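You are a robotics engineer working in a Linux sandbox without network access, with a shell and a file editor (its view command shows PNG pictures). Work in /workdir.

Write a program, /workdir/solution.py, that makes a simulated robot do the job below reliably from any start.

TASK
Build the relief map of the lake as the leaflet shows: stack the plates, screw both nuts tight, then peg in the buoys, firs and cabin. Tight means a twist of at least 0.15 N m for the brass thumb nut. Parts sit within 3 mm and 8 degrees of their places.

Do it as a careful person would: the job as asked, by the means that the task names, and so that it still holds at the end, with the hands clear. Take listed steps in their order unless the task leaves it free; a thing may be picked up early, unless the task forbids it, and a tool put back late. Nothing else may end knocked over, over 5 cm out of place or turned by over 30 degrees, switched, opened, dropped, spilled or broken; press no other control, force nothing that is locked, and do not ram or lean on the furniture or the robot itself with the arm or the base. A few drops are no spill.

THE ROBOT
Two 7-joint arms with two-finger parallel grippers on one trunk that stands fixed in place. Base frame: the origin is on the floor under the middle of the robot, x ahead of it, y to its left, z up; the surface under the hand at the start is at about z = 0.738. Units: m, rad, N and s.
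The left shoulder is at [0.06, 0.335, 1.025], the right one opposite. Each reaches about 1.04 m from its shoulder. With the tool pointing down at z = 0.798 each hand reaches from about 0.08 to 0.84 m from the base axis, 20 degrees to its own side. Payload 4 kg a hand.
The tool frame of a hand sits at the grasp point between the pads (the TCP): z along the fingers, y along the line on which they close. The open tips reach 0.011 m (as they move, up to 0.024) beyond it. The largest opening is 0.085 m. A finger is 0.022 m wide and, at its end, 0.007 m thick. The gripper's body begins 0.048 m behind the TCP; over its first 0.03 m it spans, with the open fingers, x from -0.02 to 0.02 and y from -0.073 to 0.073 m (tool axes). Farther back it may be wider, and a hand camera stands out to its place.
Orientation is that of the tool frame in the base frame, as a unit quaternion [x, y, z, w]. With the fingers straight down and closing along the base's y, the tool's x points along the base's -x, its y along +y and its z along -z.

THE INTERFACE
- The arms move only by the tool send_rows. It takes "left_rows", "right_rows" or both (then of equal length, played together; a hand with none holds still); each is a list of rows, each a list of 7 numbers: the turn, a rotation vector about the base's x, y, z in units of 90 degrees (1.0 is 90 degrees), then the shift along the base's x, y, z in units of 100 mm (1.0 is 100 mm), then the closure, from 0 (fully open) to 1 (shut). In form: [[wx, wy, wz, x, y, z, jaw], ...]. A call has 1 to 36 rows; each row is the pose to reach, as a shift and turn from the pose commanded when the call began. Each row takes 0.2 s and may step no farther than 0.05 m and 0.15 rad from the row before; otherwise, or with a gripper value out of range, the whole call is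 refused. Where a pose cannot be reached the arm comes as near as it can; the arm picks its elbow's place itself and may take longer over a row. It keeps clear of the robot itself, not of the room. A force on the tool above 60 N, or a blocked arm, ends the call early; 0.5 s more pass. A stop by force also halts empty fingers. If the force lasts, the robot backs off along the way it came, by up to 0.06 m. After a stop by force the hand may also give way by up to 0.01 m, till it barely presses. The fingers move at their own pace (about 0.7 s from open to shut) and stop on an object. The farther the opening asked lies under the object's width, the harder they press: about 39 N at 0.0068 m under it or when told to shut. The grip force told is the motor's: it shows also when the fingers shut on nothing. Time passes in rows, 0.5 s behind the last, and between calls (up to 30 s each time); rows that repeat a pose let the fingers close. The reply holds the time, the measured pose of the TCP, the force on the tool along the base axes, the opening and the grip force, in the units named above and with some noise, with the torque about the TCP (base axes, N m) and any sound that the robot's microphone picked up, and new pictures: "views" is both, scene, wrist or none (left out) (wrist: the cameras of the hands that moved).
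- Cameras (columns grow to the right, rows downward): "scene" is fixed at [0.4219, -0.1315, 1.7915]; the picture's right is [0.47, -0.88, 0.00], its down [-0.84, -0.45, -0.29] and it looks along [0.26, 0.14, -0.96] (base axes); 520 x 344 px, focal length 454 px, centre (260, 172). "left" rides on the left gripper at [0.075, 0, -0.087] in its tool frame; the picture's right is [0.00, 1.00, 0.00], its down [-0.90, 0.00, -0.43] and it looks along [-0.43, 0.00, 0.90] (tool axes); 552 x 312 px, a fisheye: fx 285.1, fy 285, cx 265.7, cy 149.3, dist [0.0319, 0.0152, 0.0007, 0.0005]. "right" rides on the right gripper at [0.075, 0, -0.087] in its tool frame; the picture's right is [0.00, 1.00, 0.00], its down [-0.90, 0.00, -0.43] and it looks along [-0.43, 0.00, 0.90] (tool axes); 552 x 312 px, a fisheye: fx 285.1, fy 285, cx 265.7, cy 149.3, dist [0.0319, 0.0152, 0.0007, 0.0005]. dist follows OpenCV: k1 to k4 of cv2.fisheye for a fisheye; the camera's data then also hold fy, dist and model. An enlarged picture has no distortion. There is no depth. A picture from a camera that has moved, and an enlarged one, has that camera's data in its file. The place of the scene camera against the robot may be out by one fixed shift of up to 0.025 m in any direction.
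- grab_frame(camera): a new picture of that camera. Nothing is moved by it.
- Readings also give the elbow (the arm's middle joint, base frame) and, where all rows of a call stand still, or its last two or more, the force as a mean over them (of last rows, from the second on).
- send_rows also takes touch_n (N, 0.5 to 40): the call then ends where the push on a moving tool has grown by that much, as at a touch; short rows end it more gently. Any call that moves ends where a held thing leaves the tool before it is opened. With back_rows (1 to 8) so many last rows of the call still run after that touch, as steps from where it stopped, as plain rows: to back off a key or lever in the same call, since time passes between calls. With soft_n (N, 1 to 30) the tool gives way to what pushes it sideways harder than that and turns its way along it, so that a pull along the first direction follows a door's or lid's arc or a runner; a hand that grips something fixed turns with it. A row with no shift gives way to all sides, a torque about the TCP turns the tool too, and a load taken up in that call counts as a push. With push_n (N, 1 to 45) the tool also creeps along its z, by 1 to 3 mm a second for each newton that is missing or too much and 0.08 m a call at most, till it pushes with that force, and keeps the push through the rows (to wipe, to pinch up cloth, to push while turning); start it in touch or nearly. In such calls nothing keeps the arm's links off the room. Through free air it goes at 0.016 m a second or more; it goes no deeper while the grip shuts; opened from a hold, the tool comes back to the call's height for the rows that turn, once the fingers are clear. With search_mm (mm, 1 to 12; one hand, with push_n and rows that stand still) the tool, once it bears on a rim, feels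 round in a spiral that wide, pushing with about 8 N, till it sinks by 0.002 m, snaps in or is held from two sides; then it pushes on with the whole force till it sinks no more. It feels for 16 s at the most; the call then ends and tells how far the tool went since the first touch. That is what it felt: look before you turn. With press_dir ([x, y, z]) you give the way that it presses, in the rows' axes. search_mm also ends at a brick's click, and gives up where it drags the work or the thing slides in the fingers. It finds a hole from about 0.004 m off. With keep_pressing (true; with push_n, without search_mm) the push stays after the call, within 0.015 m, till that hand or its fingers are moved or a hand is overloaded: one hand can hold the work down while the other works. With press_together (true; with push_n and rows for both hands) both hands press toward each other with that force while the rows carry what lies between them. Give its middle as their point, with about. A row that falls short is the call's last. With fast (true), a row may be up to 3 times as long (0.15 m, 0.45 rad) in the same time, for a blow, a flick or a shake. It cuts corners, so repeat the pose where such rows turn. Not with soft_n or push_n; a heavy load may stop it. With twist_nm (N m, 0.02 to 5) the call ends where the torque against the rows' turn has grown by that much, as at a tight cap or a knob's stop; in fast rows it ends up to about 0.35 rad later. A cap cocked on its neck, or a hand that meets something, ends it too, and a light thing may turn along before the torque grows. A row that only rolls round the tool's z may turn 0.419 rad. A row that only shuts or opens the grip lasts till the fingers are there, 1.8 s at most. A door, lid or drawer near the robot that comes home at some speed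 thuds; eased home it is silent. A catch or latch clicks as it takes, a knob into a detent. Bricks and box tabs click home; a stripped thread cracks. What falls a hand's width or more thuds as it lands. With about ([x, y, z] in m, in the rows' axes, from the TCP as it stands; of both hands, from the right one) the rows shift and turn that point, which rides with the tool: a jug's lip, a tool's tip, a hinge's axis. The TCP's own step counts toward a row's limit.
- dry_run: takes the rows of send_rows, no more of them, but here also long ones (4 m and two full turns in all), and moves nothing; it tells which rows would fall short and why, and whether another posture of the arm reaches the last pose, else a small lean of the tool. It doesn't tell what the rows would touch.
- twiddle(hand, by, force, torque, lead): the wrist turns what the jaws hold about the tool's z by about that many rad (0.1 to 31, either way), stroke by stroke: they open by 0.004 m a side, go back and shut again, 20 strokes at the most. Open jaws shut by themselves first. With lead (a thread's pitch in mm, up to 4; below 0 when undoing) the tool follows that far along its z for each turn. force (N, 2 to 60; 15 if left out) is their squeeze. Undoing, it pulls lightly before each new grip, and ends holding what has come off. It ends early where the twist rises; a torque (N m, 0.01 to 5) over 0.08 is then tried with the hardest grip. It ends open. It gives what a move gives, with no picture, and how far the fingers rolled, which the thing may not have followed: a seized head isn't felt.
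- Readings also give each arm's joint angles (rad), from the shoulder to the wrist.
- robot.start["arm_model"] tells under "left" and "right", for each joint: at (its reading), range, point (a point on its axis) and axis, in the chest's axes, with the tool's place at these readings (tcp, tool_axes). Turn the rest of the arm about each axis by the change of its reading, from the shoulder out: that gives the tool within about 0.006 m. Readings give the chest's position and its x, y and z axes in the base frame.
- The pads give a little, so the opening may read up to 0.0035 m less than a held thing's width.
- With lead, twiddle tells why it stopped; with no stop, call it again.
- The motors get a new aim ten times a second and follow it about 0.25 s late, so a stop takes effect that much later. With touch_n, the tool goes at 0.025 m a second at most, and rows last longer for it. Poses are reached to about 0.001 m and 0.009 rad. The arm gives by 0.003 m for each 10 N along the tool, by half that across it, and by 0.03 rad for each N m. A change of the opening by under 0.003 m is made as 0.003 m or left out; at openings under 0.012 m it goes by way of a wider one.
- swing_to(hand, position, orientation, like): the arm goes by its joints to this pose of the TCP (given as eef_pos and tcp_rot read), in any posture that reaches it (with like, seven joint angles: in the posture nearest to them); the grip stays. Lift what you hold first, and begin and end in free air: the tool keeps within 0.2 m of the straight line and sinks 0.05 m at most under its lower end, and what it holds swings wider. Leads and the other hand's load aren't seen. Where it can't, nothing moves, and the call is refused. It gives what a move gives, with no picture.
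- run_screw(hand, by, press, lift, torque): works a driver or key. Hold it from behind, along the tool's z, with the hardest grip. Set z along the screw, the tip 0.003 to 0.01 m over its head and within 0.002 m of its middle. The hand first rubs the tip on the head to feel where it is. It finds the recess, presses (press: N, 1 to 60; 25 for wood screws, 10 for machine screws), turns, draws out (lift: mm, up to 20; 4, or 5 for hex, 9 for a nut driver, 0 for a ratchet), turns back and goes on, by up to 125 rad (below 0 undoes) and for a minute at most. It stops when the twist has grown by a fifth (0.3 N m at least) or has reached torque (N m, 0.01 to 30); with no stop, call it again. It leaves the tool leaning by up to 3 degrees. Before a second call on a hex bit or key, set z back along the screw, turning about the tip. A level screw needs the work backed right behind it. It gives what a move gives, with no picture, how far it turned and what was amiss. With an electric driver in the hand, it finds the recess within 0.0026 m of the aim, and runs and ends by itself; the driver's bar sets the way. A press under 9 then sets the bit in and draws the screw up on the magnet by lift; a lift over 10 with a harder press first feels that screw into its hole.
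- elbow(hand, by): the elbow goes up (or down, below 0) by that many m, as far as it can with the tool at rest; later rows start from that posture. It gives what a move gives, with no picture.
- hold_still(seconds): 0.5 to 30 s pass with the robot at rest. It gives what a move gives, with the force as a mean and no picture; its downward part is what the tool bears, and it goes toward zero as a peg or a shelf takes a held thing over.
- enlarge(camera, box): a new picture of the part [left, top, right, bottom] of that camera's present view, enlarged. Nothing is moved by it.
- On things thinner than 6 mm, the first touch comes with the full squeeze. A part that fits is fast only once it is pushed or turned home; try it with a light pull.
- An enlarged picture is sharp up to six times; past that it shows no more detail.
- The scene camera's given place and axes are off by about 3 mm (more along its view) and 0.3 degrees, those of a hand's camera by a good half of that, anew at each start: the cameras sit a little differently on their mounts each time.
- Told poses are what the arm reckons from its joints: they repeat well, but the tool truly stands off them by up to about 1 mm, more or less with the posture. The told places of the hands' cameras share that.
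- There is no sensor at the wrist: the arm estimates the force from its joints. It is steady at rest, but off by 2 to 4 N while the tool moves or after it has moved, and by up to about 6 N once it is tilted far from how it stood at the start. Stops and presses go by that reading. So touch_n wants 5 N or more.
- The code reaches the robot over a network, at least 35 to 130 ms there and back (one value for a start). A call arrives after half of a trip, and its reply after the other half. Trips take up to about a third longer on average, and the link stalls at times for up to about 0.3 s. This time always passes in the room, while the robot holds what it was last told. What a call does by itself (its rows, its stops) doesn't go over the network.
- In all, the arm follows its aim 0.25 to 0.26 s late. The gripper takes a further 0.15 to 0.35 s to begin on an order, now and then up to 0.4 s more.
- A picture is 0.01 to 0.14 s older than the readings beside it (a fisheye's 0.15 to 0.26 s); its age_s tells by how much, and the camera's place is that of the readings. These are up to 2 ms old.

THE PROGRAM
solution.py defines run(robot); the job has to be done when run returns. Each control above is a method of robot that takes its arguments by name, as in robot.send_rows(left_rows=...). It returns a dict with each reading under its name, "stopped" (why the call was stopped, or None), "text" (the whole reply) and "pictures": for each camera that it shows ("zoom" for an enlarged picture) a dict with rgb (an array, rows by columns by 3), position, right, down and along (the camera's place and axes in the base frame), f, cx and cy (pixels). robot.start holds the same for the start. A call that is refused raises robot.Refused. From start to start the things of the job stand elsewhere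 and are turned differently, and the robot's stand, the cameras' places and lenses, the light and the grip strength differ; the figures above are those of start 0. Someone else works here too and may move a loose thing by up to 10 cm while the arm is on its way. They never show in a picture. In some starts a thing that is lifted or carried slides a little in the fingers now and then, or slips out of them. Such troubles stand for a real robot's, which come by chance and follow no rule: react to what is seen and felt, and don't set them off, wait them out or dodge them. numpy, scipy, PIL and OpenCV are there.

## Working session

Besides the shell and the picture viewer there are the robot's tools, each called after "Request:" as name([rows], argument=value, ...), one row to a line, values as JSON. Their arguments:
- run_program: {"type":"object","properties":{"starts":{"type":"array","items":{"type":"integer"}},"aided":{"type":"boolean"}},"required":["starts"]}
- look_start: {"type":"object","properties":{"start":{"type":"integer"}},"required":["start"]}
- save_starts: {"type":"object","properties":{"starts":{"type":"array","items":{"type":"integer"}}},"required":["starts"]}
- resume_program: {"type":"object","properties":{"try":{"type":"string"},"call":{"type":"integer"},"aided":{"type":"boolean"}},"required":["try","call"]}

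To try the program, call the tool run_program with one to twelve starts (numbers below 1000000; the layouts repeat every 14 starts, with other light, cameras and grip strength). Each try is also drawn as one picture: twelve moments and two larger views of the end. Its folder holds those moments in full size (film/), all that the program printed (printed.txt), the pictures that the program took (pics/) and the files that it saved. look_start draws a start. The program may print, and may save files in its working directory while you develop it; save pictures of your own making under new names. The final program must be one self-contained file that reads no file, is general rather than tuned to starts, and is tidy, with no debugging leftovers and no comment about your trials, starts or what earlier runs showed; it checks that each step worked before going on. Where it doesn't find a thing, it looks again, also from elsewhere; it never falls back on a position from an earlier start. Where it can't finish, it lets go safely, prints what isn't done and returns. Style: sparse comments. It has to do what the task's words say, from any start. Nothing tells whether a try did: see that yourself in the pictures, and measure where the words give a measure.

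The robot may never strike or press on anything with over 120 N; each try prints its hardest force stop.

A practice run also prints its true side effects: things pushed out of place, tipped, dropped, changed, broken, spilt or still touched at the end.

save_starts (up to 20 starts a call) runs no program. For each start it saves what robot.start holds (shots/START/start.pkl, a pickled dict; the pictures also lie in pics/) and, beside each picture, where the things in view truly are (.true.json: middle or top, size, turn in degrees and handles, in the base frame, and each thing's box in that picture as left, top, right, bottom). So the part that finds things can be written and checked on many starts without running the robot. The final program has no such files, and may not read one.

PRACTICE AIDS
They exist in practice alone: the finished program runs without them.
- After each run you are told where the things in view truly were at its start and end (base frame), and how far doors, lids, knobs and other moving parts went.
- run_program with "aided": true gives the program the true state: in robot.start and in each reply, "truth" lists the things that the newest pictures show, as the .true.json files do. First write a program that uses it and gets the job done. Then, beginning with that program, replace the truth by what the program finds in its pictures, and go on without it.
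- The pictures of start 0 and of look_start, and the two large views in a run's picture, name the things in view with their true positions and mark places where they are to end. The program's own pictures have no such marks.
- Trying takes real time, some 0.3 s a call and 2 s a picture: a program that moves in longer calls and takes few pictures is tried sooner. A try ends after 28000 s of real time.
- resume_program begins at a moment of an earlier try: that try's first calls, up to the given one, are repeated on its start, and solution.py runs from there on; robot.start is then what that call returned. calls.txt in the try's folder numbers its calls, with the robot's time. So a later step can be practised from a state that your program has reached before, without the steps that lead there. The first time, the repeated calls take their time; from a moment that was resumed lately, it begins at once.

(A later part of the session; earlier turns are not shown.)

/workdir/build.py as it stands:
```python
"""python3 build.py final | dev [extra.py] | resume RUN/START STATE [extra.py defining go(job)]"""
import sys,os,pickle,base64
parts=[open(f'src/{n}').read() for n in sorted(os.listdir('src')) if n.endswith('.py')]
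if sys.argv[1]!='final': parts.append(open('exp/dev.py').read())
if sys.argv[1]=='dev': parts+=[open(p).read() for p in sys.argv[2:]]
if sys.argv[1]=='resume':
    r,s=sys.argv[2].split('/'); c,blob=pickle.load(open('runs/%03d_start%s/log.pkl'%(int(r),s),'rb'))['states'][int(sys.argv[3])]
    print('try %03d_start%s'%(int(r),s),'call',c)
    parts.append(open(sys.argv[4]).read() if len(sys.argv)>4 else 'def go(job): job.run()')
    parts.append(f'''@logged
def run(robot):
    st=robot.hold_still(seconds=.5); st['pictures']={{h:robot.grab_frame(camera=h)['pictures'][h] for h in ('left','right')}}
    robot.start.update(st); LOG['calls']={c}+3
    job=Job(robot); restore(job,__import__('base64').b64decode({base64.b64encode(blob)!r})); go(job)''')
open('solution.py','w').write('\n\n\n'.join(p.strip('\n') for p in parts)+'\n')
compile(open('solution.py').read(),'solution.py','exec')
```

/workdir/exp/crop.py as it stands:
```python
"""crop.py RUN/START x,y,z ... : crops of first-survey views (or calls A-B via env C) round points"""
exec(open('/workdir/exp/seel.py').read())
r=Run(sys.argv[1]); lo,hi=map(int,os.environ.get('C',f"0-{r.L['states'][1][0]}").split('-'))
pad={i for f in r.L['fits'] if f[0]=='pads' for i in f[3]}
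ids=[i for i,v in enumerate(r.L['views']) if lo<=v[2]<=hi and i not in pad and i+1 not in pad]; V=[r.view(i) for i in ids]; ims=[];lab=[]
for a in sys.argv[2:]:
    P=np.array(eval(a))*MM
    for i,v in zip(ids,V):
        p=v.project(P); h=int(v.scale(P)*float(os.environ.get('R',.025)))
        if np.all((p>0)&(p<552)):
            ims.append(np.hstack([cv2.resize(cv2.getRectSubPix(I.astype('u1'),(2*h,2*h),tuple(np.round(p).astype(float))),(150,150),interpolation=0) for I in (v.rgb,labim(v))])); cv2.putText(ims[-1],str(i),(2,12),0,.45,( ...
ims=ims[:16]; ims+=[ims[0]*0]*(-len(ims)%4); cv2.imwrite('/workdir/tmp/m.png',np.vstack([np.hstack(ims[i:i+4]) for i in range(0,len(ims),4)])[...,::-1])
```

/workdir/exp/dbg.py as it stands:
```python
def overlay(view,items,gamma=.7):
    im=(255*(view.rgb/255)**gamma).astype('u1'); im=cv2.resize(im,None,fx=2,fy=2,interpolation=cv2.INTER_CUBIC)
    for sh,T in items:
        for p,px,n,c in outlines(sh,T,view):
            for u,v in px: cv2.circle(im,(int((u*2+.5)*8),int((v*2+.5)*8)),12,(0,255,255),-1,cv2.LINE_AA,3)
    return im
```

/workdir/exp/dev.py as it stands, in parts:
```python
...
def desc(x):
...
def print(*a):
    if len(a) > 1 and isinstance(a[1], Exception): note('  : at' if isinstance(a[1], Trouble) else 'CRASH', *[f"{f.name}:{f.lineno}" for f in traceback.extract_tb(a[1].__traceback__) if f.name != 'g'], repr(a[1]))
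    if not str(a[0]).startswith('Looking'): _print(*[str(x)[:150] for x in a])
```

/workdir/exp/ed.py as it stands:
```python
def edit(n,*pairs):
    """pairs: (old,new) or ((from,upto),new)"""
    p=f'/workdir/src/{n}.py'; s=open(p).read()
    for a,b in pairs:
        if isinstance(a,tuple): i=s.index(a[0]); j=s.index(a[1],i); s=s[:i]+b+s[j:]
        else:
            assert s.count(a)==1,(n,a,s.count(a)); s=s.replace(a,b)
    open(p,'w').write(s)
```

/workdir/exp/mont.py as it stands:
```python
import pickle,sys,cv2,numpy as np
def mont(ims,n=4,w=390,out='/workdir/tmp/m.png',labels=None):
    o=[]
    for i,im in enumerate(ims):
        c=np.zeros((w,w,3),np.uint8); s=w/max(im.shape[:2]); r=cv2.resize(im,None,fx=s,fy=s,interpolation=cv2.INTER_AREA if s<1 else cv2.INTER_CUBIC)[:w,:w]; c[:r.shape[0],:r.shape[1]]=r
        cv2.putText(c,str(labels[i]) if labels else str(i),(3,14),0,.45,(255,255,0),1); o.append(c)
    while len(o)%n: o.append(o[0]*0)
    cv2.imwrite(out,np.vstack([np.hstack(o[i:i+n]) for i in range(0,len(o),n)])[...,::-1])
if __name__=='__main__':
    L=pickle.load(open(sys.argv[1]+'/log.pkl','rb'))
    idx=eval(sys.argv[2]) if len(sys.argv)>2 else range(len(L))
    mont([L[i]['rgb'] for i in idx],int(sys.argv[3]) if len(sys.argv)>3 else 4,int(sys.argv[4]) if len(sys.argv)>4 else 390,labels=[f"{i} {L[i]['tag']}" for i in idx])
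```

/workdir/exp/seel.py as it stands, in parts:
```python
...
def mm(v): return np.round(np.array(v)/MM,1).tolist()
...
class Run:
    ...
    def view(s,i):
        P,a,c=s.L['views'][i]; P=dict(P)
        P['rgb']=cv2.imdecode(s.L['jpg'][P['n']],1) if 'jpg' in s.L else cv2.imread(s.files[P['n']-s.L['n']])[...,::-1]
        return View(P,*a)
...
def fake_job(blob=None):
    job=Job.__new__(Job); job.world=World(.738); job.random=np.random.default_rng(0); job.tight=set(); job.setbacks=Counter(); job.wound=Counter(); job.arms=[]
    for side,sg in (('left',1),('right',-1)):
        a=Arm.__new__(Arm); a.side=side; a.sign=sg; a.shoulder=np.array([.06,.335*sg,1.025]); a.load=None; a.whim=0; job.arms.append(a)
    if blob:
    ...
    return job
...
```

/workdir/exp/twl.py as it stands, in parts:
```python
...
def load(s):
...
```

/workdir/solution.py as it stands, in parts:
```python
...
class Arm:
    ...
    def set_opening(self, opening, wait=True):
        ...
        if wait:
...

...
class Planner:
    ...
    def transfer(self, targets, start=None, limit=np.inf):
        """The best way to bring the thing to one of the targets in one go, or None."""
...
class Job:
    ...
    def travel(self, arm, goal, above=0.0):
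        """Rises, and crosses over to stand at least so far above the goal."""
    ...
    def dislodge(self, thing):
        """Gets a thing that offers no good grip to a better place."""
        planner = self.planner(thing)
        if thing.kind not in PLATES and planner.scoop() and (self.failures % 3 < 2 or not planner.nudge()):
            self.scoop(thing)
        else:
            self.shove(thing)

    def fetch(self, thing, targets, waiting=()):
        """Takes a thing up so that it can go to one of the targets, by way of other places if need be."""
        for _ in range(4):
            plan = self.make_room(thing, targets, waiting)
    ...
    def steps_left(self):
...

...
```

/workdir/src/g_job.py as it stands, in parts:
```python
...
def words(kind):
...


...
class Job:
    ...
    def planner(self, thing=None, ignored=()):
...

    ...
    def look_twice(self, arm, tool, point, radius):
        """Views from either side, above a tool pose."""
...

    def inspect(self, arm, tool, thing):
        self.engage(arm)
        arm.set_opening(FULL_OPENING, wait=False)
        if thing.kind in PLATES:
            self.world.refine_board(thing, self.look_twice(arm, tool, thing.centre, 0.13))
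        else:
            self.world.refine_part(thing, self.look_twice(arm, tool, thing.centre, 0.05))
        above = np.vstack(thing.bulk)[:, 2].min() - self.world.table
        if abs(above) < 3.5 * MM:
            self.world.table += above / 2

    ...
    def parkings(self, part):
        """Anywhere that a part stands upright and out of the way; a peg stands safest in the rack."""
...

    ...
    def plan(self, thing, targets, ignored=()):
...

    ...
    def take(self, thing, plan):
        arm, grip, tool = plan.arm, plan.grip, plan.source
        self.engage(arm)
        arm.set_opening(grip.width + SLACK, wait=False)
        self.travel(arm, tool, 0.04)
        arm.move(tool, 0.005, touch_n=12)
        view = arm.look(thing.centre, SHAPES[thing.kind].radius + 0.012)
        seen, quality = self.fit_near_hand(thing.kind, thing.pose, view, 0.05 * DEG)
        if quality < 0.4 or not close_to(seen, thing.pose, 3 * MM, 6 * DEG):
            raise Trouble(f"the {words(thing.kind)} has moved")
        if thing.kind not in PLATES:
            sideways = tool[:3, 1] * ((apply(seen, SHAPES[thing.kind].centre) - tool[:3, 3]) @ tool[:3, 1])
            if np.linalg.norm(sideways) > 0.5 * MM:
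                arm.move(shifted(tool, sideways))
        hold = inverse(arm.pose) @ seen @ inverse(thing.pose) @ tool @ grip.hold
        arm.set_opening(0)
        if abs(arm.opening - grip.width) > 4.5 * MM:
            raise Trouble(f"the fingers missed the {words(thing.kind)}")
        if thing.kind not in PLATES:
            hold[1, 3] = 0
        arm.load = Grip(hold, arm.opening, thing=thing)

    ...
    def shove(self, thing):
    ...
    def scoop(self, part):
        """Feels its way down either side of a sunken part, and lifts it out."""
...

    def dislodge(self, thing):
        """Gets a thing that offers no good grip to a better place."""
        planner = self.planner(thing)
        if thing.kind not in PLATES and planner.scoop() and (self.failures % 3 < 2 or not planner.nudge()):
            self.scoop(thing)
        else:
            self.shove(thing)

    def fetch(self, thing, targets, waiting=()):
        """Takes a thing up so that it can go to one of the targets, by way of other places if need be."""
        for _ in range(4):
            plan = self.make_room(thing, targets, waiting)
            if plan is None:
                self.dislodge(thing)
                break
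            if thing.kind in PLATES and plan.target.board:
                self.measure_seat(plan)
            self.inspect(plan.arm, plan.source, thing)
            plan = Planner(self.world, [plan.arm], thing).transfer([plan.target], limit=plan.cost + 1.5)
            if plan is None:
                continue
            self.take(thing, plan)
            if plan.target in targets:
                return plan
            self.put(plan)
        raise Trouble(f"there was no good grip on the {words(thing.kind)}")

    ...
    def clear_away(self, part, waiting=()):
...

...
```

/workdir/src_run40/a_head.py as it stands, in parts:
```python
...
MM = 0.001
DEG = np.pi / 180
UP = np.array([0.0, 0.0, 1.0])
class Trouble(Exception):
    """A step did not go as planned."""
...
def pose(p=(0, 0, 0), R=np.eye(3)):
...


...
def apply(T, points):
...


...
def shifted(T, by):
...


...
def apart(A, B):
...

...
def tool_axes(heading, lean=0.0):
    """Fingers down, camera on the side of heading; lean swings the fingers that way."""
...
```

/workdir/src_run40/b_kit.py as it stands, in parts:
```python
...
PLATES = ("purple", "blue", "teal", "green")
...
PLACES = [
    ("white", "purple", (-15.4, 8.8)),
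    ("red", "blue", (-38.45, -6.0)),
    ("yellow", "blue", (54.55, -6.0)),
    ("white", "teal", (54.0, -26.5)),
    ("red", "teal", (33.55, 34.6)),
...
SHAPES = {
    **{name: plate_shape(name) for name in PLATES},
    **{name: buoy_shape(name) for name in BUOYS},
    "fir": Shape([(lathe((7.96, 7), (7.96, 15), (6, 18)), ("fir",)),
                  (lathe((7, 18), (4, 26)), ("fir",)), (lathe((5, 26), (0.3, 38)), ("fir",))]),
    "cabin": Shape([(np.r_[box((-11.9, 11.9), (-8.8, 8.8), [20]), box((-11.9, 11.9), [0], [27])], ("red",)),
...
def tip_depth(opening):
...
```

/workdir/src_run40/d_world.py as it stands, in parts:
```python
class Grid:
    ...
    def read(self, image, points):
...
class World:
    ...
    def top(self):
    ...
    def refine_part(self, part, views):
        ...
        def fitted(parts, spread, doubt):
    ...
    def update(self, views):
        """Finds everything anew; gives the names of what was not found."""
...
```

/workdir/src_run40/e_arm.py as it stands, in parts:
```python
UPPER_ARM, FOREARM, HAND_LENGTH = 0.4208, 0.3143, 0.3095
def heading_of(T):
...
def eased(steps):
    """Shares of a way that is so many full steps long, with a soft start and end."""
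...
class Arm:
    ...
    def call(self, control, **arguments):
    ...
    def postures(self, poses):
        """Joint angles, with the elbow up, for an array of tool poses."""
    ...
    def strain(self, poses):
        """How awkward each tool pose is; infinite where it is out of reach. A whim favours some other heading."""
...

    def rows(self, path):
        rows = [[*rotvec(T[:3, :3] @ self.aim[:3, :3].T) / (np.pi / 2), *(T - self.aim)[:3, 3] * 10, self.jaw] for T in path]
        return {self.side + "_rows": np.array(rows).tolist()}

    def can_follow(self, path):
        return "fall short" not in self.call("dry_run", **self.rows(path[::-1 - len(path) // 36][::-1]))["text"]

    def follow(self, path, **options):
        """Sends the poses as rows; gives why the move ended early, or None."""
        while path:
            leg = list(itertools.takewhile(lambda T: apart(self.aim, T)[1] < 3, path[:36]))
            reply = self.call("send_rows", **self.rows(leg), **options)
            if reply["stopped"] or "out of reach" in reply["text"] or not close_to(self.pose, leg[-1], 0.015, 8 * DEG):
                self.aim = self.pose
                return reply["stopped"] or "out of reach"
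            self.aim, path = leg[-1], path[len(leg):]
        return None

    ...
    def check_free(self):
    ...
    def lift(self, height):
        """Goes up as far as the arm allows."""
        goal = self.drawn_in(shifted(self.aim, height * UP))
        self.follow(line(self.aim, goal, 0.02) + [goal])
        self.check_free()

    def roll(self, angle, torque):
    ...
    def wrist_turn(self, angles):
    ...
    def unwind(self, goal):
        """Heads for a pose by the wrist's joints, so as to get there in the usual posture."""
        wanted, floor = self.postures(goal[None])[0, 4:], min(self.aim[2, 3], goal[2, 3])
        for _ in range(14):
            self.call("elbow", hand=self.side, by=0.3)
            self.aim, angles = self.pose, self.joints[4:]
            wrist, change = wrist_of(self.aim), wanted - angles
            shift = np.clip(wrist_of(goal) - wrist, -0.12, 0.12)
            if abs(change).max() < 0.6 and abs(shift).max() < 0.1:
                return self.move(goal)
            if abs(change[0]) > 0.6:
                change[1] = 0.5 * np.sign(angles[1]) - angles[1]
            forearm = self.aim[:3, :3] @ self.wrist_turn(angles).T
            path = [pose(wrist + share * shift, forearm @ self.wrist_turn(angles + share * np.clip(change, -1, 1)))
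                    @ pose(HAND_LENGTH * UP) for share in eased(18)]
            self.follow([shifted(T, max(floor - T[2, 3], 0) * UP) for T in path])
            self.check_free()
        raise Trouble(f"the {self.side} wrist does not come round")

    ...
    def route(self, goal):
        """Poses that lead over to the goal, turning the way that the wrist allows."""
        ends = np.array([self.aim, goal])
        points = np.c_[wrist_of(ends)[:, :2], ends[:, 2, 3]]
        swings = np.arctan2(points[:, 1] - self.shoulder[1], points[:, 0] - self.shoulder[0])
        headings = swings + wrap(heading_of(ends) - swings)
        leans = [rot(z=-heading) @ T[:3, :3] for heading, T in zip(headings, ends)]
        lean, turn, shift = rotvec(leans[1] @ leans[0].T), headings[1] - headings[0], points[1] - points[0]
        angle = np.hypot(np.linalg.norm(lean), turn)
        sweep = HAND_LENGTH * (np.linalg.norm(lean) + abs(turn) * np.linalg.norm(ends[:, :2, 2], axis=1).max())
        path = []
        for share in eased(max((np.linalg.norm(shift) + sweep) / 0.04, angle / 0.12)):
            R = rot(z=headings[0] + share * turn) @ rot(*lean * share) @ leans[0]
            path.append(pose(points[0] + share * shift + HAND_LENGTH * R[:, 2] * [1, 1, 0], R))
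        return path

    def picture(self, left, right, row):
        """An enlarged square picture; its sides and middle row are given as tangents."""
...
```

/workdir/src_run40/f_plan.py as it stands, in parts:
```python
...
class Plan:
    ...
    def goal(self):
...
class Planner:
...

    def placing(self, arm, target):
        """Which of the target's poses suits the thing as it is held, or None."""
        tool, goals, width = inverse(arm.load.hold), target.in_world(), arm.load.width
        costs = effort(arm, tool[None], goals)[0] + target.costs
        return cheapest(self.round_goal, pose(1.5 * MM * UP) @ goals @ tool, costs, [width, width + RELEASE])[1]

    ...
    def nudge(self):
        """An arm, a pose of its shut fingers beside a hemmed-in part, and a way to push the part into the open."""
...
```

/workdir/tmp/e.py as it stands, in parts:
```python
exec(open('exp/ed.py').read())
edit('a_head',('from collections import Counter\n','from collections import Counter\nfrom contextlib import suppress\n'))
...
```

```bash
cd /workdir && sed -n '/    def loose_colour/,/    def refine_part/p' src/d_world.py; sed -n '/    def refine_seated/,/    def heights/p' src/d_world.py; sed -n '/^def explain/,/^class World/p' src/d_world.py; grep -n "^def \|^class " src/d_world.py
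```

```text
    def loose_colour(self, colour, view, scale):
        """Where a view shows a colour that nothing fixed accounts for."""
        known = [solid for part in self.fitted.values() for solid in part.painted(colour)]
        if "leaflet" in self.boards:
            known.append(apply(self.boards["leaflet"].pose, SHAPES["leaflet"].points))
        mask, gloss, shade, murk = (np.uint8(view.mask(names)) for names in (colour, ("brass",), ("grey",), ("brown",)))
        if "yellow" in colour:
            mask |= gloss & cv2.morphologyEx(mask, cv2.MORPH_CLOSE, disc(0.003 * scale))
        if "blue" in self.stack:
            # The lake's floor is as grey as a shaded white buoy, and brass looks brown down there.
            lake = view.draw([apply(self.boards["blue"].pose, at_height(SHORES["blue"], 0) * MM)])
            mask = mask | (lake & murk) if "brass" in colour else mask & (1 - (lake & shade))
        return mask & (1 - view.hidden) & (1 - cv2.dilate(view.draw(known), disc(0.003 * scale)))

    def detect(self, colour, views):
        """All loose parts of a colour that the views show."""
        kinds = [kind for kind in COUNTS if colour_of(kind) == colour]
        scales = [view.scale(view.on_plane(view.size / 2, self.table)) for view in views]
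        masks = [self.loose_colour(colour, view, scale) for view, scale in zip(views, scales)]
        unexplained = [mask.copy() for mask in masks]
        parts = []
        for _ in range(24):
            spots = []
            for index, (view, scale) in enumerate(zip(views, scales)):
                solid = cv2.morphologyEx(unexplained[index], cv2.MORPH_OPEN, disc(0.002 * scale))
                count, labels, stats, middles = cv2.connectedComponentsWithStats(solid)
                for label in range(1, count):
                    area = stats[label, cv2.CC_STAT_AREA] / (scale * MM) ** 2
                    if 40 < area < 1500 and self.grid.read(self.tabletop, view.on_plane(middles[label], self.table + 0.02)):
                        whole = view.shows(middles[label] + circle(8) * 0.012 * scale).all()
                        spots.append((area + 1500 * whole, index, middles[label], labels == label))
            if not spots:
                break
            _, index, pixel, spot = max(spots, key=lambda item: item[0])
            place = views[index].on_plane(pixel, self.table + 0.02)
            near = [i for i, view in enumerate(views) if i == index or view.shows(view.project(place), 15)]
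            part = self.explain(kinds, pixel, views[index], [views[i] for i in near], [masks[i] for i in near])
            if part and part.score > 0.45 and all(np.linalg.norm(part.centre - other.centre) > 0.01 for other in parts):
                parts.append(part)
                for view, scale, mask in zip(views, scales, unexplained):
                    mask &= 1 - cv2.dilate(view.draw(part.bulk), disc(0.002 * scale))
            else:
                unexplained[index][spot] = 0
        return sorted(parts, key=lambda part: -part.score)

    def map_table(self, views):
        wood = Grid(4 * MM).mosaic(views, [view.mask(("wood",)) for view in views], self.table)
        heights = self.heights()
        bare = np.uint8((cv2.resize(wood, self.grid.shape[::-1]) > 0.5) | (heights > self.table + MM))
        _, areas = cv2.connectedComponents(cv2.morphologyEx(bare, cv2.MORPH_CLOSE, np.ones((55, 55), np.uint8)))
        largest = areas == np.bincount(areas[areas > 0], minlength=2).argmax()
        self.tabletop = cv2.erode(np.uint8(largest), np.ones((51, 51), np.uint8))
        self.tabletop &= cv2.erode(np.uint8(heights < self.table + 0.12), np.ones((101, 101), np.uint8))

    def missing(self, kind):
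        return COUNTS[kind] - sum(part.kind == kind for part in self.parts)

    def update(self, views):
        """Finds everything anew; gives the names of what was not found."""
        self.loose = []
        lost = [name for name in PLATES if name not in self.stack and not self.find_board(name, views)]
        plates = [self.boards[name] for name in PLATES if name not in self.stack + lost]
        if plates and "base" not in self.boards:
            self.table = np.median([plate.pose[2, 3] for plate in plates])
        covering = [plate for plate in plates if "base" in self.boards and apart(plate.pose, self.next_seat)[0] < 0.09]
        for plate in covering:
            if close_to(plate.pose, self.next_seat, 4 * MM, 2.5 * DEG):
                self.add_to_stack(plate)
        lost += [name for name in self.stack[-1:] * (not covering) + ["rack", "leaflet"] if not self.find_board(name, views)]
        self.map_table(views)
        for place, part in list(self.fitted.items()):
            near = [view for view in views if view.shows(view.project(part.centre))]
            masks = [np.uint8(view.mask(colour_of(part.kind))) for view in near]
            if near and place not in self.tight and overlap(part, near, masks) < (0.38 if place in POSTS else 0.3):
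                del self.fitted[place]
        for colour in dict.fromkeys(colour_of(kind) for kind in COUNTS if self.missing(kind)):
            for part in self.detect(colour, views):
                if self.missing(part.kind):
                    self.loose.append(part)
        return lost + [kind for kind in COUNTS if self.missing(kind)]

    def heights(self, without=()):
        """The height of whatever is uppermost, cell by cell."""
        image = np.full(self.grid.shape, self.table, np.float32)
        for solid in bulk_of(thing for thing in self.parts + list(self.boards.values()) if thing not in without):
            self.grid.cover(image, solid)
        return image
    def refine_seated(self, part, views):
        def in_front(view):
            reach = np.linalg.norm(part.centre - view.eye)
            return bulk_of(other for other in self.parts if np.linalg.norm(other.centre - view.eye) < reach)

        tilt = (0.5 if part.kind == "nut" else 3) * DEG
        T, quality = fit(SHAPES[part.kind], part.pose, [view.behind(in_front(view)) for view in views], 3 * MM,
                         [2 * MM] * 3 + [tilt, tilt, 5 * DEG])
        part.pose = T
        return quality > 0.4

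    def rings(self, kind):
        """The rings, printed round the holes, that share a buoy's colour."""
        return [apply(self.boards[plate].pose, at_height(circle(12) * 5.3 + hole, 8) * MM)
                for part, plate, hole in PLACES if part == kind and kind in BUOYS and plate in self.boards]

    def fix(self, place, part):
        self.loose.remove(part)
        self.fitted[place] = part

    def levels(self, point, radius=0.0):
        """The heights on which something could stand at the point and round it."""
        points = point + at_height(np.r_[[[0, 0]], circle(8) * radius], 0)
        heights = np.full(len(points), self.table)
        for name, board in self.boards.items():
            if name == "leaflet":
                continue
            local = apply(inverse(board.pose), points)[:, :2] / MM
            on = np.all(abs(local) < HALF_SIZE[name], 1)
            top = np.full(len(points), apply(board.pose, np.r_[local[0] * MM, THICKNESS[name]])[2])
            holes = [place for _, plate, place in PLACES if plate == name]
            for hole in RACK_HOLES + [RACK_SLOT] if name == "rack" else holes + POSTS:
                top[0] -= PIN * (np.linalg.norm(local[0] - hole) < 2 + radius / MM)
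            if name in PLATES:
                on &= [cv2.pointPolygonTest(np.float32(SHORES[name]), tuple(xy), False) < 0 for xy in local]
            heights = np.where(on, np.maximum(heights, top), heights)
        return heights

    def at_rest(self, kinds, pixel, view, mask):
        """Parts that could stand or lie where a view shows a spot of their colour."""
        top = self.levels(view.on_plane(pixel, self.table + 0.035), 0.02).max()
        heights = [self.levels(view.on_plane(pixel, z + 0.015), 0.008) for z in (self.table, top)]
        for kind in kinds:
            for level, (about_x, about_y) in itertools.product(np.unique(np.round(heights, 3)), RESTS[kind]):
                turns = range(0, 360, 15) if about_x or about_y else range(0, 180, 15) if kind == "cabin" else [0]
                parts = []
                for degrees in turns:
                    R = rot(z=degrees * DEG) @ rot(about_x * DEG, about_y * DEG)
                    part = centred(Thing(kind, resting(kind, R, view.on_plane(pixel, level + 0.012), level)), pixel, view)
                    if abs(self.levels(part.centre, 0.004) - level).min() > 0.002:
                        break
                    parts.append(part)
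                yield from sorted(parts, key=lambda part: -overlap(part, [view], [mask]))[:2]

    def askew(self, kinds, pixel, view, views, masks):
        """Parts at any tilt, at the depth on which the views agree."""
        points = np.array([view.on_plane(pixel, self.table + z) for z in np.arange(0.006, 0.075, 0.002)])
        votes = sum(cv2.remap(cv2.GaussianBlur(np.float32(mask), (0, 0), 0.006 * other.scale(points[0])),
                              np.float32(other.project(points))[None], None, cv2.INTER_LINEAR)
                    for other, mask in zip(views, masks))
        for kind, tilt, degrees in itertools.product(kinds, range(20, 180, 20), range(0, 360, 20)):
            for spin in range(0, 180, 30) if kind == "cabin" else [0]:
                part = Thing(kind, pose(R=rot(z=degrees * DEG) @ rot(y=tilt * DEG) @ rot(z=spin * DEG)))
                part.pose[:3, 3] = points[np.argmax(votes)] - part.painted(colour_of(kind))[0].mean(0)
                yield centred(part, pixel, view)

    def explain(self, kinds, pixel, view, views, masks):
        """The part that best explains a spot of colour in one view, or None."""
        def fitted(parts, spread, doubt):
            for part in sorted(parts, key=lambda part: -overlap(part, views, masks) - 0.1 * part.upright)[:4]:
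                part.pose, _ = fit(SHAPES[part.kind], part.pose, views, 2.5 * MM, spread)
                part.score = overlap(part, views, masks) - doubt * (not part.upright)
                yield part

        parts = list(fitted(self.at_rest(kinds, pixel, view, masks[views.index(view)]),
                            [2 * MM, 2 * MM, 0.5 * MM, 0.1 * DEG, 0.1 * DEG, 8 * DEG], 0.05))
        if all(part.score < 0.75 for part in parts) and np.ptp([other.eye for other in views], axis=0).max() > 0.03:
            parts += fitted(self.askew(kinds, pixel, view, views, masks), np.repeat([3 * MM, 12 * DEG], 3), 0.12)
        return max(parts, key=lambda part: part.score, default=None)

    def loose_colour(self, colour, view, scale):
        """Where a view shows a colour that nothing fixed accounts for."""
        known = [solid for part in self.fitted.values() for solid in part.painted(colour)]
        if "leaflet" in self.boards:
            known.append(apply(self.boards["leaflet"].pose, SHAPES["leaflet"].points))
        mask, gloss, shade, murk = (np.uint8(view.mask(names)) for names in (colour, ("brass",), ("grey",), ("brown",)))
        if "yellow" in colour:
            mask |= gloss & cv2.morphologyEx(mask, cv2.MORPH_CLOSE, disc(0.003 * scale))
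        if "blue" in self.stack:
            # The lake's floor is as grey as a shaded white buoy, and brass looks brown down there.
            lake = view.draw([apply(self.boards["blue"].pose, at_height(SHORES["blue"], 0) * MM)])
            mask = mask | (lake & murk) if "brass" in colour else mask & (1 - (lake & shade))
        return mask & (1 - view.hidden) & (1 - cv2.dilate(view.draw(known), disc(0.003 * scale)))

    def detect(self, colour, views):
        """All loose parts of a colour that the views show."""
        kinds = [kind for kind in COUNTS if colour_of(kind) == colour]
        scales = [view.scale(view.on_plane(view.size / 2, self.table)) for view in views]
        masks = [self.loose_colour(colour, view, scale) for view, scale in zip(views, scales)]
        unexplained = [mask.copy() for mask in masks]
        parts = []
        for _ in range(24):
            spots = []
            for index, (view, scale) in enumerate(zip(views, scales)):
                solid = cv2.morphologyEx(unexplained[index], cv2.MORPH_OPEN, disc(0.002 * scale))
                count, labels, stats, middles = cv2.connectedComponentsWithStats(solid)
                for label in range(1, count):
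                    area = stats[label, cv2.CC_STAT_AREA] / (scale * MM) ** 2
                    if 40 < area < 1500 and self.grid.read(self.tabletop, view.on_plane(middles[label], self.table + 0.02)):
                        whole = view.shows(middles[label] + circle(8) * 0.012 * scale).all()
                        spots.append((area + 1500 * whole, index, middles[label], labels == label))
            if not spots:
                break
            _, index, pixel, spot = max(spots, key=lambda item: item[0])
            place = views[index].on_plane(pixel, self.table + 0.02)
            near = [i for i, view in enumerate(views) if i == index or view.shows(view.project(place), 15)]
            part = self.explain(kinds, pixel, views[index], [views[i] for i in near], [masks[i] for i in near])
            if part and part.score > 0.45 and all(np.linalg.norm(part.centre - other.centre) > 0.01 for other in parts):
                parts.append(part)
                for view, scale, mask in zip(views, scales, unexplained):
                    mask &= 1 - cv2.dilate(view.draw(part.bulk), disc(0.002 * scale))
            else:
                unexplained[index][spot] = 0
        return sorted(parts, key=lambda part: -part.score)

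    def map_table(self, views):
        wood = Grid(4 * MM).mosaic(views, [view.mask(("wood",)) for view in views], self.table)
        heights = self.heights()
        bare = np.uint8((cv2.resize(wood, self.grid.shape[::-1]) > 0.5) | (heights > self.table + MM))
        _, areas = cv2.connectedComponents(cv2.morphologyEx(bare, cv2.MORPH_CLOSE, np.ones((55, 55), np.uint8)))
        largest = areas == np.bincount(areas[areas > 0], minlength=2).argmax()
        self.tabletop = cv2.erode(np.uint8(largest), np.ones((51, 51), np.uint8))
        self.tabletop &= cv2.erode(np.uint8(heights < self.table + 0.12), np.ones((101, 101), np.uint8))

    def missing(self, kind):
        return COUNTS[kind] - sum(part.kind == kind for part in self.parts)

    def update(self, views):
        """Finds everything anew; gives the names of what was not found."""
        self.loose = []
        lost = [name for name in PLATES if name not in self.stack and not self.find_board(name, views)]
        plates = [self.boards[name] for name in PLATES if name not in self.stack + lost]
        if plates and "base" not in self.boards:
            self.table = np.median([plate.pose[2, 3] for plate in plates])
        covering = [plate for plate in plates if "base" in self.boards and apart(plate.pose, self.next_seat)[0] < 0.09]
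        for plate in covering:
            if close_to(plate.pose, self.next_seat, 4 * MM, 2.5 * DEG):
                self.add_to_stack(plate)
        lost += [name for name in self.stack[-1:] * (not covering) + ["rack", "leaflet"] if not self.find_board(name, views)]
        self.map_table(views)
        for place, part in list(self.fitted.items()):
            near = [view for view in views if view.shows(view.project(part.centre))]
            masks = [np.uint8(view.mask(colour_of(part.kind))) for view in near]
            if near and place not in self.tight and overlap(part, near, masks) < (0.38 if place in POSTS else 0.3):
                del self.fitted[place]
        for colour in dict.fromkeys(colour_of(kind) for kind in COUNTS if self.missing(kind)):
            for part in self.detect(colour, views):
                if self.missing(part.kind):
                    self.loose.append(part)
        return lost + [kind for kind in COUNTS if self.missing(kind)]

    def heights(self, without=()):
1:class Grid:
40:def disc(radius):
44:def board_evidence(name, view):
52:def board_template(name):
68:class Thing:
89:def bulk_of(things):
93:def colour_of(kind):
97:def resting(kind, R, xy, level):
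103:def centred(part, pixel, view):
112:def overlap(part, views, masks):
132:def shows_hole(face, views):
144:def right_way_up(seen, believed, views):
150:class World:
```

```bash
cd /workdir && cat exp/seel.py | head -60; sed -n 68,131p src/d_world.py; grep -n "BULK" -B1 -A8 src/b_kit.py | sed -n 1,50p
```

```text
import pickle,time,sys,glob,os; sys.path.insert(0,"/workdir/exp")
for n in sorted(os.listdir('/workdir/src')): exec(compile(open(f'/workdir/src/{n}').read(),f'src/{n}','exec'))
exec(open('/workdir/exp/dbg.py').read())
from mont import mont
np.set_printoptions(suppress=True,linewidth=200)
pal={'wood':(200,170,120),'purple':(120,0,200),'blue':(0,80,255),'teal':(0,220,220),'green':(100,220,60),'fir':(0,90,0),'red':(255,0,0),'white':(255,255,255),'yellow':(255,255,0),'brass':(255,160,0),'knurl':(255,0,255),'walnut':(110,60,40),'brown':(60,30,0),'patch':(0,0,90),'grey':(110,110,110)}
PAL=np.array([pal.get(c[0],(0,0,0)) for c in COLOURS],'u1')
def mm(v): return np.round(np.array(v)/MM,1).tolist()
def dpose(A,B): return f"d{mm(A[:3,3]-B[:3,3])} r{np.round(rotvec(A[:3,:3]@B[:3,:3].T)/DEG,1).tolist()}"
class Run:
    def __init__(s,r):
        s.dir=r if os.path.isdir(r) else glob.glob('/workdir/runs/%03d_start%s'%(int(r.split('/')[0]),r.split('/')[1]))[0]
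        s.L=pickle.load(open(s.dir+'/log.pkl','rb')); s.files=sorted(glob.glob(s.dir+'/pics/*_zoom.png'),key=lambda f:int(os.path.basename(f).split('_')[0]))
    def view(s,i):
        P,a,c=s.L['views'][i]; P=dict(P)
        P['rgb']=cv2.imdecode(s.L['jpg'][P['n']],1) if 'jpg' in s.L else cv2.imread(s.files[P['n']-s.L['n']])[...,::-1]
        return View(P,*a)
    def refit(s,i):
        name,g,T,vs,a,k=s.L['fits'][i]; return fit(SHAPES[name],g,[s.view(v) for v in vs],*a,**k)
def labim(v): return (PAL[v.labels]*(1-.6*v.hidden[...,None])).astype('u1')
import zlib
def fake_job(blob=None):
    job=Job.__new__(Job); job.world=World(.738); job.random=np.random.default_rng(0); job.tight=set(); job.setbacks=Counter(); job.wound=Counter(); job.arms=[]
    for side,sg in (('left',1),('right',-1)):
        a=Arm.__new__(Arm); a.side=side; a.sign=sg; a.shoulder=np.array([.06,.335*sg,1.025]); a.load=None; a.whim=0; job.arms.append(a)
    if blob:
        S=pickle.loads(zlib.decompress(blob)); w=job.world; vars(w).update(S['w'])
        w.boards={k:Thing(k,T) for k,T in S['boards'].items()}; w.loose=[Thing(*p) for p in S['loose']]; w.fitted={k:Thing(*p) for k,p in S['fitted'].items()}; w.tight=S['tight']
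    return job
_d=open('/workdir/exp/dev.py').read(); exec(_d[_d.index('def desc'):_d.index('def trace')])
class Thing:
    def __init__(self, kind, T):
        self.kind, self.pose = kind, T
        self.score = 0.0

    @property
    def centre(self):
        return apply(self.pose, SHAPES[self.kind].centre)

    @property
    def upright(self):
        return tilt_of(self.pose) < 10 * DEG

    @property
    def bulk(self):
        return [apply(self.pose, points) for points in BULK[self.kind]]

    def painted(self, colour):
        return [apply(self.pose, points) for points, colours in SHAPES[self.kind].solids if colours == colour]


def bulk_of(things):
    return [solid for thing in things for solid in thing.bulk]


def colour_of(kind):
    return SHAPES[kind].solids[0][1]


def resting(kind, R, xy, level):
    """The pose of a thing turned by R that rests on the level with its middle over xy."""
    lowest = (np.vstack(BULK[kind]) @ R[2]).min()
    return pose(np.r_[xy[:2] - (R @ SHAPES[kind].centre)[:2], level - lowest], R)


def centred(part, pixel, view):
    """Moves a part, at its height, until the middle of its coloured area lies on the pixel."""
    corner = np.int32(pixel - 0.04 * view.scale(part.centre))
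    drawn = cv2.moments(view.draw(part.painted(colour_of(part.kind)), corner, 2 * np.int32(pixel - corner)))
    middle = corner + np.array([drawn["m10"], drawn["m01"]]) / max(drawn["m00"], 1)
    part.pose[:3, 3] += view.on_plane(pixel, part.centre[2]) - view.on_plane(middle, part.centre[2])
    return part


def overlap(part, views, masks):
    """Intersection over union between a part's expected picture and the pixels of its colour near it."""
    common = either = 0.0
    for view, mask in zip(views, masks):
        pixel, scale = view.project(part.centre), view.scale(part.centre)
        if view.shows(pixel):
            low, high = np.int32(np.clip(pixel + np.c_[[-0.026, 0.026]] * scale, 0, view.size))
            window = np.s_[low[1]:high[1], low[0]:high[0]]
            drawn, walls = (view.draw(part.painted(colour), low, high - low) & (1 - view.hidden[window])
                            for colour in (colour_of(part.kind), DARK))
            if walls.any():
                dark = np.uint8(view.mask(DARK + ("red",))[window])
                either += np.count_nonzero(walls > dark) / scale ** 2 / 2
                drawn &= 1 - (dark > mask[window]) * cv2.dilate(walls, disc(0.002 * scale))
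            seen = mask[window] & cv2.dilate(drawn, np.ones((int(0.008 * scale) | 1,) * 2, np.uint8))
            common += np.count_nonzero(drawn & seen) / scale ** 2
            either += np.count_nonzero(drawn | seen) / scale ** 2
    return common / max(either, 1e-9)


105-# The room that a thing takes, as convex solids.
106:BULK = {
107-    **{name: plate_bulk(name) for name in PLATES},
108-    **{name: [points for points, _ in SHAPES[name].solids] + [lathe((1.7, 0), (2.5, 0.8), (2.5, 7)) * MM]
109-       for name in PEGS},
110-    "cabin": [points for points, _ in SHAPES["cabin"].solids] + [box((-5, 5), (-3, 3), (0, 7)) * MM],
111-    "nut": [SHAPES["nut"].points, lathe((7, 0), (7, 14)) * MM],
112-    "base": [box((-100, 100), (-70, 70), (0, 12)) * MM] + [(lathe((3, 12), (3, 52)) + [*post, 0]) * MM for post in POSTS],
113-    "rack": [box((-104, 104), (-41, 41), (0, 14)) * MM],
114-    "leaflet": [box((-212, 212), (z * 0.577, 290), (z, z + 10)) * MM for z in range(0, 260, 10)],
```

```bash
cd /workdir && python3 - <<'E'
exec(open('exp/ed.py').read())
edit('f_plan',('''    def placing(self''','''    def obscured(self, eye):
        """The share of the part that taller things hide from a camera."""
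        points = (apply(self.thing.pose, SHAPES[self.thing.kind].points) + self.thing.centre) / 2 + 3 * MM * UP
        rays = points + np.linspace(0.06, 0.5, 30)[:, None, None] * (eye - points)
        return (self.world.grid.read(self.heights, rays) > rays[..., 2]).any(0).mean()

    def vantage(self, arm, tool):
        """The tool pose, or another from above which the part shows better."""
        def blindness(T):
            eye = apply(T, arm.mount[:3, 3]) + 0.06 * UP
            return max(self.obscured(eye + side * T[:3, 1]) for side in (-0.03, 0.03))

        if blindness(tool) < 0.2:
            return tool
        tools = np.array([tool] + [pose(self.thing.centre, tool_axes(heading * DEG, lean * DEG)) @ pose(-tip_depth(0) * UP)
                                   for heading in range(-120, 121, 30) for lean in range(-30, 61, 15)])
        costs = [4 * blindness(T) + 0.3 * apart(T, tool)[1] for T in tools]
        return tools[np.argmin(arm.strain(tools) + costs)]

    def placing(self'''))
edit('g_job',('''            self.world.refine_part(thing, self.look_twice(arm, tool, thing.centre, 0.05))''',
'''            self.world.refine_part(thing, self.look_twice(arm, self.planner(thing).vantage(arm, tool), thing.centre, 0.05))'''),
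('''            raise Trouble(f"the {words(thing.kind)} has moved")
''','''            if thing.kind in PLATES or self.planner(thing).obscured(view.eye) < 0.2:
                raise Trouble(f"the {words(thing.kind)} has moved")
            seen = thing.pose
'''))
edit('e_arm',('''    def rows(self, path):''','''    def half_turn(self, path):
        """The poses up to the largest turn that one call can tell."""
        return list(itertools.takewhile(lambda T: apart(self.aim, T)[1] < 3, path))

    def rows(self, path):'''),
('''        return "fall short" not in self.call("dry_run", **self.rows(path[::-1 - len(path) // 36][::-1]))["text"]''',
'''        samples = self.half_turn(path)[::-1 - len(path) // 36][::-1]
        return "fall short" not in self.call("dry_run", **self.rows(samples))["text"]'''),
('''            leg = list(itertools.takewhile(lambda T: apart(self.aim, T)[1] < 3, path[:36]))''','''            leg = self.half_turn(path[:36])'''),
('''        wanted, floor = self.postures(goal[None])[0, 4:], min(self.aim[2, 3], goal[2, 3])
''','''        wanted = self.postures(goal[None])[0, 4:]
'''),
(('''            path = [pose(wrist + share''','''            self.check_free()
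        raise'''),'''            path = []
            for share in eased(18):
                T = pose(wrist + share * shift, forearm @ self.wrist_turn(angles + share * np.clip(change, -1, 1)))
                path.append(T @ pose(HAND_LENGTH * UP))
                path[-1][2, 3] = max(path[-1][2, 3], min(self.aim[2, 3] + 0.3 * share, goal[2, 3]))
            self.follow(path)
'''))
E
python3 exp/unw.py | tr '|' '\n' | awk '{print $3,$5}' | sort | uniq -c
cat > tmp/c.py <<'E'
exec(open('/workdir/exp/seel.py').read())
def jb(R,i):
    blob=R.L['states'][i][1]; job=fake_job(blob)
    for a,d in zip(job.arms,pickle.loads(zlib.decompress(blob))['arms']): vars(a).update(d)
    return job
R=Run('40/88'); job=jb(R,18); p=[p for p in job.world.loose if p.kind=='red'][0]; P=job.planner(p)
print(P.obscured(R.view(197).eye),P.obscured(R.view(198).eye))
arm,tool,way=P.nudge(); o=lambda T: f"h{heading_of(T)/DEG:.0f} l{np.arctan2(T[2,0],-T[2,2])/DEG:.0f}"
t=time.time(); V=P.vantage(arm,shifted(tool,(p.centre-apply(tool,tip_depth(0)*UP))*[1,1,0])); print(arm.side,o(tool),mm(way),o(V),time.time()-t)
for s in range(86,98):
    R=Run(f'40/{s}'); job=jb(R,1); out=[]
    for p in job.world.loose:
        P=job.planner(p); T=pose(p.centre,tool_axes(0))@pose(-tip_depth(0)*UP); e=apply(T,job.arms[0].mount[:3,3])
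        out.append(max(P.obscured(e+[0,y,.06]) for y in (-.03,.03)))
    print(s,[round(x,2) for x in out if x>0],end=' ')
E
python3 tmp/c.py | sed 's/np.float64//g'
```

```text
      1  
      2 sink-0.00 0.0
      2 sink-0.00 0.1
     11 sink0.00 0.0
      9 sink0.00 0.1
      1 sink0.00 0.2
      3 sink0.00 0.3
0.5069444444444444 0.5555555555555556
left h4 l20 [-8.8, 119.7, 0.0] h0 l45 0.025603771209716797
86 [] 87 [] 88 [] 89 [] 90 [] 91 [] 92 [] 93 [] 94 [] 95 [] 96 [] 97 [] 
```

```bash
cd /workdir && cat > tmp/d.py <<'E'
exec(open('/workdir/tmp/c.py').read().split("R=Run('40/88')")[0])
R=Run('34/79'); job=jb(R,-1); w=job.world
p=min((p for p in w.loose if p.kind=='fir'),key=lambda p:np.linalg.norm(p.centre-w.top.centre))
L=inverse(w.boards['base'].pose); print(desc(p),mm(apply(L,p.centre)),(L@p.pose)[:3,2].round(2))
P=job.planner(p); print(bool(P.scoop()),bool(P.nudge()))
for k,f in sorted(w.fitted.items(),key=lambda kv:np.linalg.norm(kv[1].centre-p.centre))[:4]:
    P=job.planner(p,[f]); print(k,round(np.linalg.norm(f.centre-p.centre),3),bool(P.scoop()),bool(P.nudge()),desc(job.plan(p,job.parkings(p),[f])))
F=list(w.fitted.values()); P=job.planner(p,F); print(bool(P.scoop()),bool(P.nudge()),desc(job.plan(p,job.parkings(p),F)))
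print(R.L['calls'])
E
python3 tmp/d.py; grep -E "DROP|TROUBLE|SCOOP|SHOVE" runs/034_start79/notes.txt | tail -22 | head -12 | cut -c1-100; n=$(tail -1 runs/034_start79/notes.txt | cut -d' ' -f1 | tr -d '#'); C=$((n-22))-$n R=0.04 python3 exp/crop.py 34/79 718,114,766
```

```text
#182 TROUBLE the left hand did not arrive: stopped in row 10 (left hand): the held thing left the to
#645 SCOOP white@[604, 143, 776]tilt154
#661 TROUBLE there was no good grip on the white buoy
#804 TROUBLE the white buoy has slipped
#957 TROUBLE the yellow buoy does not go in
#1028 TROUBLE DROP fir lake
#1028   : at run:2088 peg:2226 peg:1945 put:1876 enter:2216 Trouble('DROP fir lake')
#1052 SHOVE fir@[718, 114, 766]tilt90
#1052 TROUBLE there is no way to get at the fir
#1074 SHOVE fir@[718, 114, 766]tilt90
#1074 TROUBLE there is no way to get at the fir
#1096 SHOVE fir@[718, 113, 766]tilt90Traceback (most recent call last):
  File "/workdir/tmp/d.py", line 3, in <module>
    p=min((p for p in w.loose if p.kind=='fir'),key=lambda p:np.linalg.norm(p.centre-w.top.centre))
ValueError: min() iterable argument is empty
```

View /workdir/tmp/m.png

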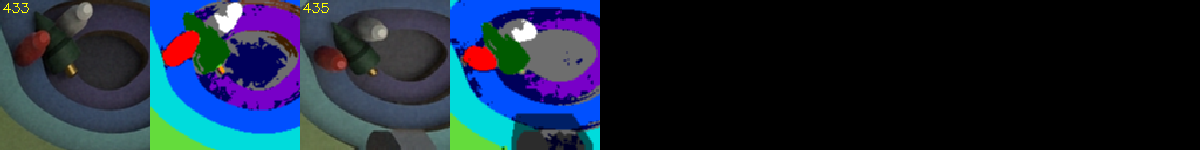

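```bash
cd /workdir && grep -n ": state\|SHOVE" runs/034_start79/notes.txt | grep -B1 -m1 "#1052 SHOVE"; n=$(grep ": state" runs/034_start79/notes.txt | grep "#1052" | tail -1 | awk '{print $4}'); sed -i "s/jb(R,-1)/jb(R,$n)/" tmp/d.py; python3 tmp/d.py; grep -E "TROUBLE| survey " runs/034_start79/notes.txt | tail -16 | cut -c1-60 | tr '\n' ';'
```

```text
1797:#1052   : state 29
1803:#1052 SHOVE fir@[718, 114, 766]tilt90
fir@[718, 114, 766]tilt90 [-25.5, 2.2, 27.7] [-0.66  0.75  0.  ]
False False
('white', 'purple', (-15.4, 8.8)) 0.015 True True 
('red', 'blue', (-38.45, -6.0)) 0.02 True False 
('yellow', 'teal', (-35.95, 40.0)) 0.046 False False 
('red', 'teal', (33.55, 34.6)) 0.072 False False 
True True 
1306
#1052 TROUBLE there is no way to get at the fir;#1074  survey = () 3s;#1074 TROUBLE there is no way to get at the fir;#1096  survey = () 3s;#1096 TROUBLE there is no way to get at the fir;#1118  survey = () 3s;#1118 TROUBLE there is no way to get at the fir;#1140  survey = () 3s;#1140 TROUBLE there is no way to get at the fir;#1162  survey = () 3s;#1162 TROUBLE there is no way to get at the fir;#1184  survey = () 3s;#1184 TROUBLE there is no way to get at the fir;#1206  survey = () 3s;#1206 TROUBLE SKIPPED fir@[717, 114, 765]tilt90;#1306  survey = () 2s;
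```

```bash
cd /workdir && python3 - <<'E'
exec(open('exp/ed.py').read())
edit('g_job',(('''    def dislodge(self''','''    def fetch'''),'''    def dislodge(self, thing):
        """Gets a thing that offers no good grip to a better place, pulling out again any peg that hems it in."""
        if thing.kind in PLATES:
            return self.shove(thing)
        planner, fitted = self.planner(thing), self.world.fitted
        scoop, nudge = planner.scoop(), planner.nudge()
        gaps = {place: np.linalg.norm(fitted[place].centre - thing.centre) for place in PLACES if place in fitted}
        if min(gaps.values(), default=1) < (0.04 if not (scoop or nudge) else 0.025 if self.failures > 4 else 0):
            self.clear_away(self.world.unfix(min(gaps, key=gaps.get)), (thing,))
            self.dislodge(thing)
        elif scoop and (self.failures % 3 < 2 or not nudge):
            self.scoop(thing)
        else:
            self.shove(thing)

'''))
edit('d_world',('''    def levels(self''','''    def unfix(self, place):
        self.loose.append(self.fitted.pop(place))
        return self.loose[-1]

    def levels(self'''))
E
cat >> tmp/d.py <<'E'
for k in (('white', 'purple', (-15.4, 8.8)),('red', 'blue', (-38.45, -6.0))):
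    f=w.fitted[k]; print(desc(job.plan(f,job.parkings(f))))
E
python3 tmp/d.py | tail -2; cat exp/r13.py
```

```text
[left c1.6 g1.1 w12 h-61 l20 -> rack [591, 21] h-30 l20]
CAP = 5200
RNG = np.random.default_rng(int(time.time() * 1e6) % 2**31)
DROPPED = set()
_enter = Job.enter
def enter(self, plan, depth):
    arm = plan.arm; kind = arm.load.thing.kind; n = len(self.steps_left())
    if plan.target.board.kind != 'rack' and n in (11, 10, 8, 6, 4, 2, 1) and n not in DROPPED:
        DROPPED.add(n)
        if RNG.random() < (.6 if n in (11, 1) else .35):
            top = self.world.top.pose[:3, 3]
            where = RNG.random() < .6
            xy = top[:2] + (RNG.uniform(-1, 1, 2) * [.04, .06] if where else [-.09, 0] + RNG.uniform(-1, 1, 2) * [.02, .08])
            now = (arm.aim @ arm.load.hold)[:3, 3]
            self.travel(arm, shifted(arm.aim, np.r_[xy - now[:2], 0]))
            arm.set_opening(arm.load.width + .02); arm.load = None
            raise Trouble(f'DROP {kind} ' + ('lake' if where else 'gap'))
    return _enter(self, plan, depth)
Job.enter = enter
_peg = Job.peg
def peg(self, place):
    if self.failures > 7:
        c = [p for p in self.world.loose if p.kind == place[0]]
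        if c:
            p = min(c, key=lambda p: np.linalg.norm(p.centre - self.world.top.centre) + .2 * p.upright)
            note('TROUBLE SKIPPED', desc(p)); return self.world.fix(place, p)
    return _peg(self, place)
Job.peg = peg
```

```bash
cd /workdir && python3 - <<'E'
exec(open('exp/ed.py').read())
edit('g_job',(('''        planner, fitted = self.planner(thing), self''','''            self.scoop(thing)'''),'''        planner = self.planner(thing)
        scoop, nudge = planner.scoop(), planner.nudge()
        reach = 0.04 if not (scoop or nudge) else 0.025 if self.failures > 4 else 0
        for place, peg in self.world.pegs_round(thing.centre, reach):
            if self.planner(peg).transfer(self.parkings(peg)):
                self.clear_away(self.world.unfix(place), (thing,))
                return self.dislodge(thing)
        if scoop and (self.failures % 3 < 2 or not nudge):
'''))
edit('d_world',('''    def levels(self''','''    def pegs_round(self, point, reach):
        """The places and seated pegs within reach of a point, the nearest first."""
        gaps = {place: np.linalg.norm(self.fitted[place].centre - point) for place in PLACES if place in self.fitted}
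        return [(place, self.fitted[place]) for place in sorted(gaps, key=gaps.get) if gaps[place] < reach]

    def levels(self'''))
E
cat > exp/r17.py <<'E'
CAP = 5500
RNG = np.random.default_rng(int(time.time() * 1e6) % 2**31)
DROPPED = set()
_enter = Job.enter
def enter(self, plan, depth):
    arm = plan.arm; kind = arm.load.thing.kind; n = len(self.steps_left())
    if plan.target.board.kind != 'rack' and n in (12, 11, 9, 7, 5, 4, 3, 2, 1) and n not in DROPPED:
        DROPPED.add(n)
        if RNG.random() < .35:
            u = RNG.uniform(-1, 1, 2); where = RNG.random() < .45
            local = u * [.085, .06] if where else u / abs(u).max() * [.1, .07] * RNG.uniform(1.1, 1.25)
            xy = apply(self.world.top.pose, np.r_[local, 0])[:2]
            now = (arm.aim @ arm.load.hold)[:3, 3]
            self.travel(arm, shifted(arm.aim, np.r_[xy - now[:2], 0]))
            arm.set_opening(arm.load.width + .02); arm.load = None
            raise Trouble(f'DROP {kind} ' + ('top' if where else 'side'))
    return _enter(self, plan, depth)
Job.enter = enter
E
sed -n '/^_peg = /,$p' exp/r13.py >> exp/r17.py; python3 build.py dev exp/r17.py; python3 -m pyflakes solution.py 2>/dev/null | head -5
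```

```text
(no output)
```

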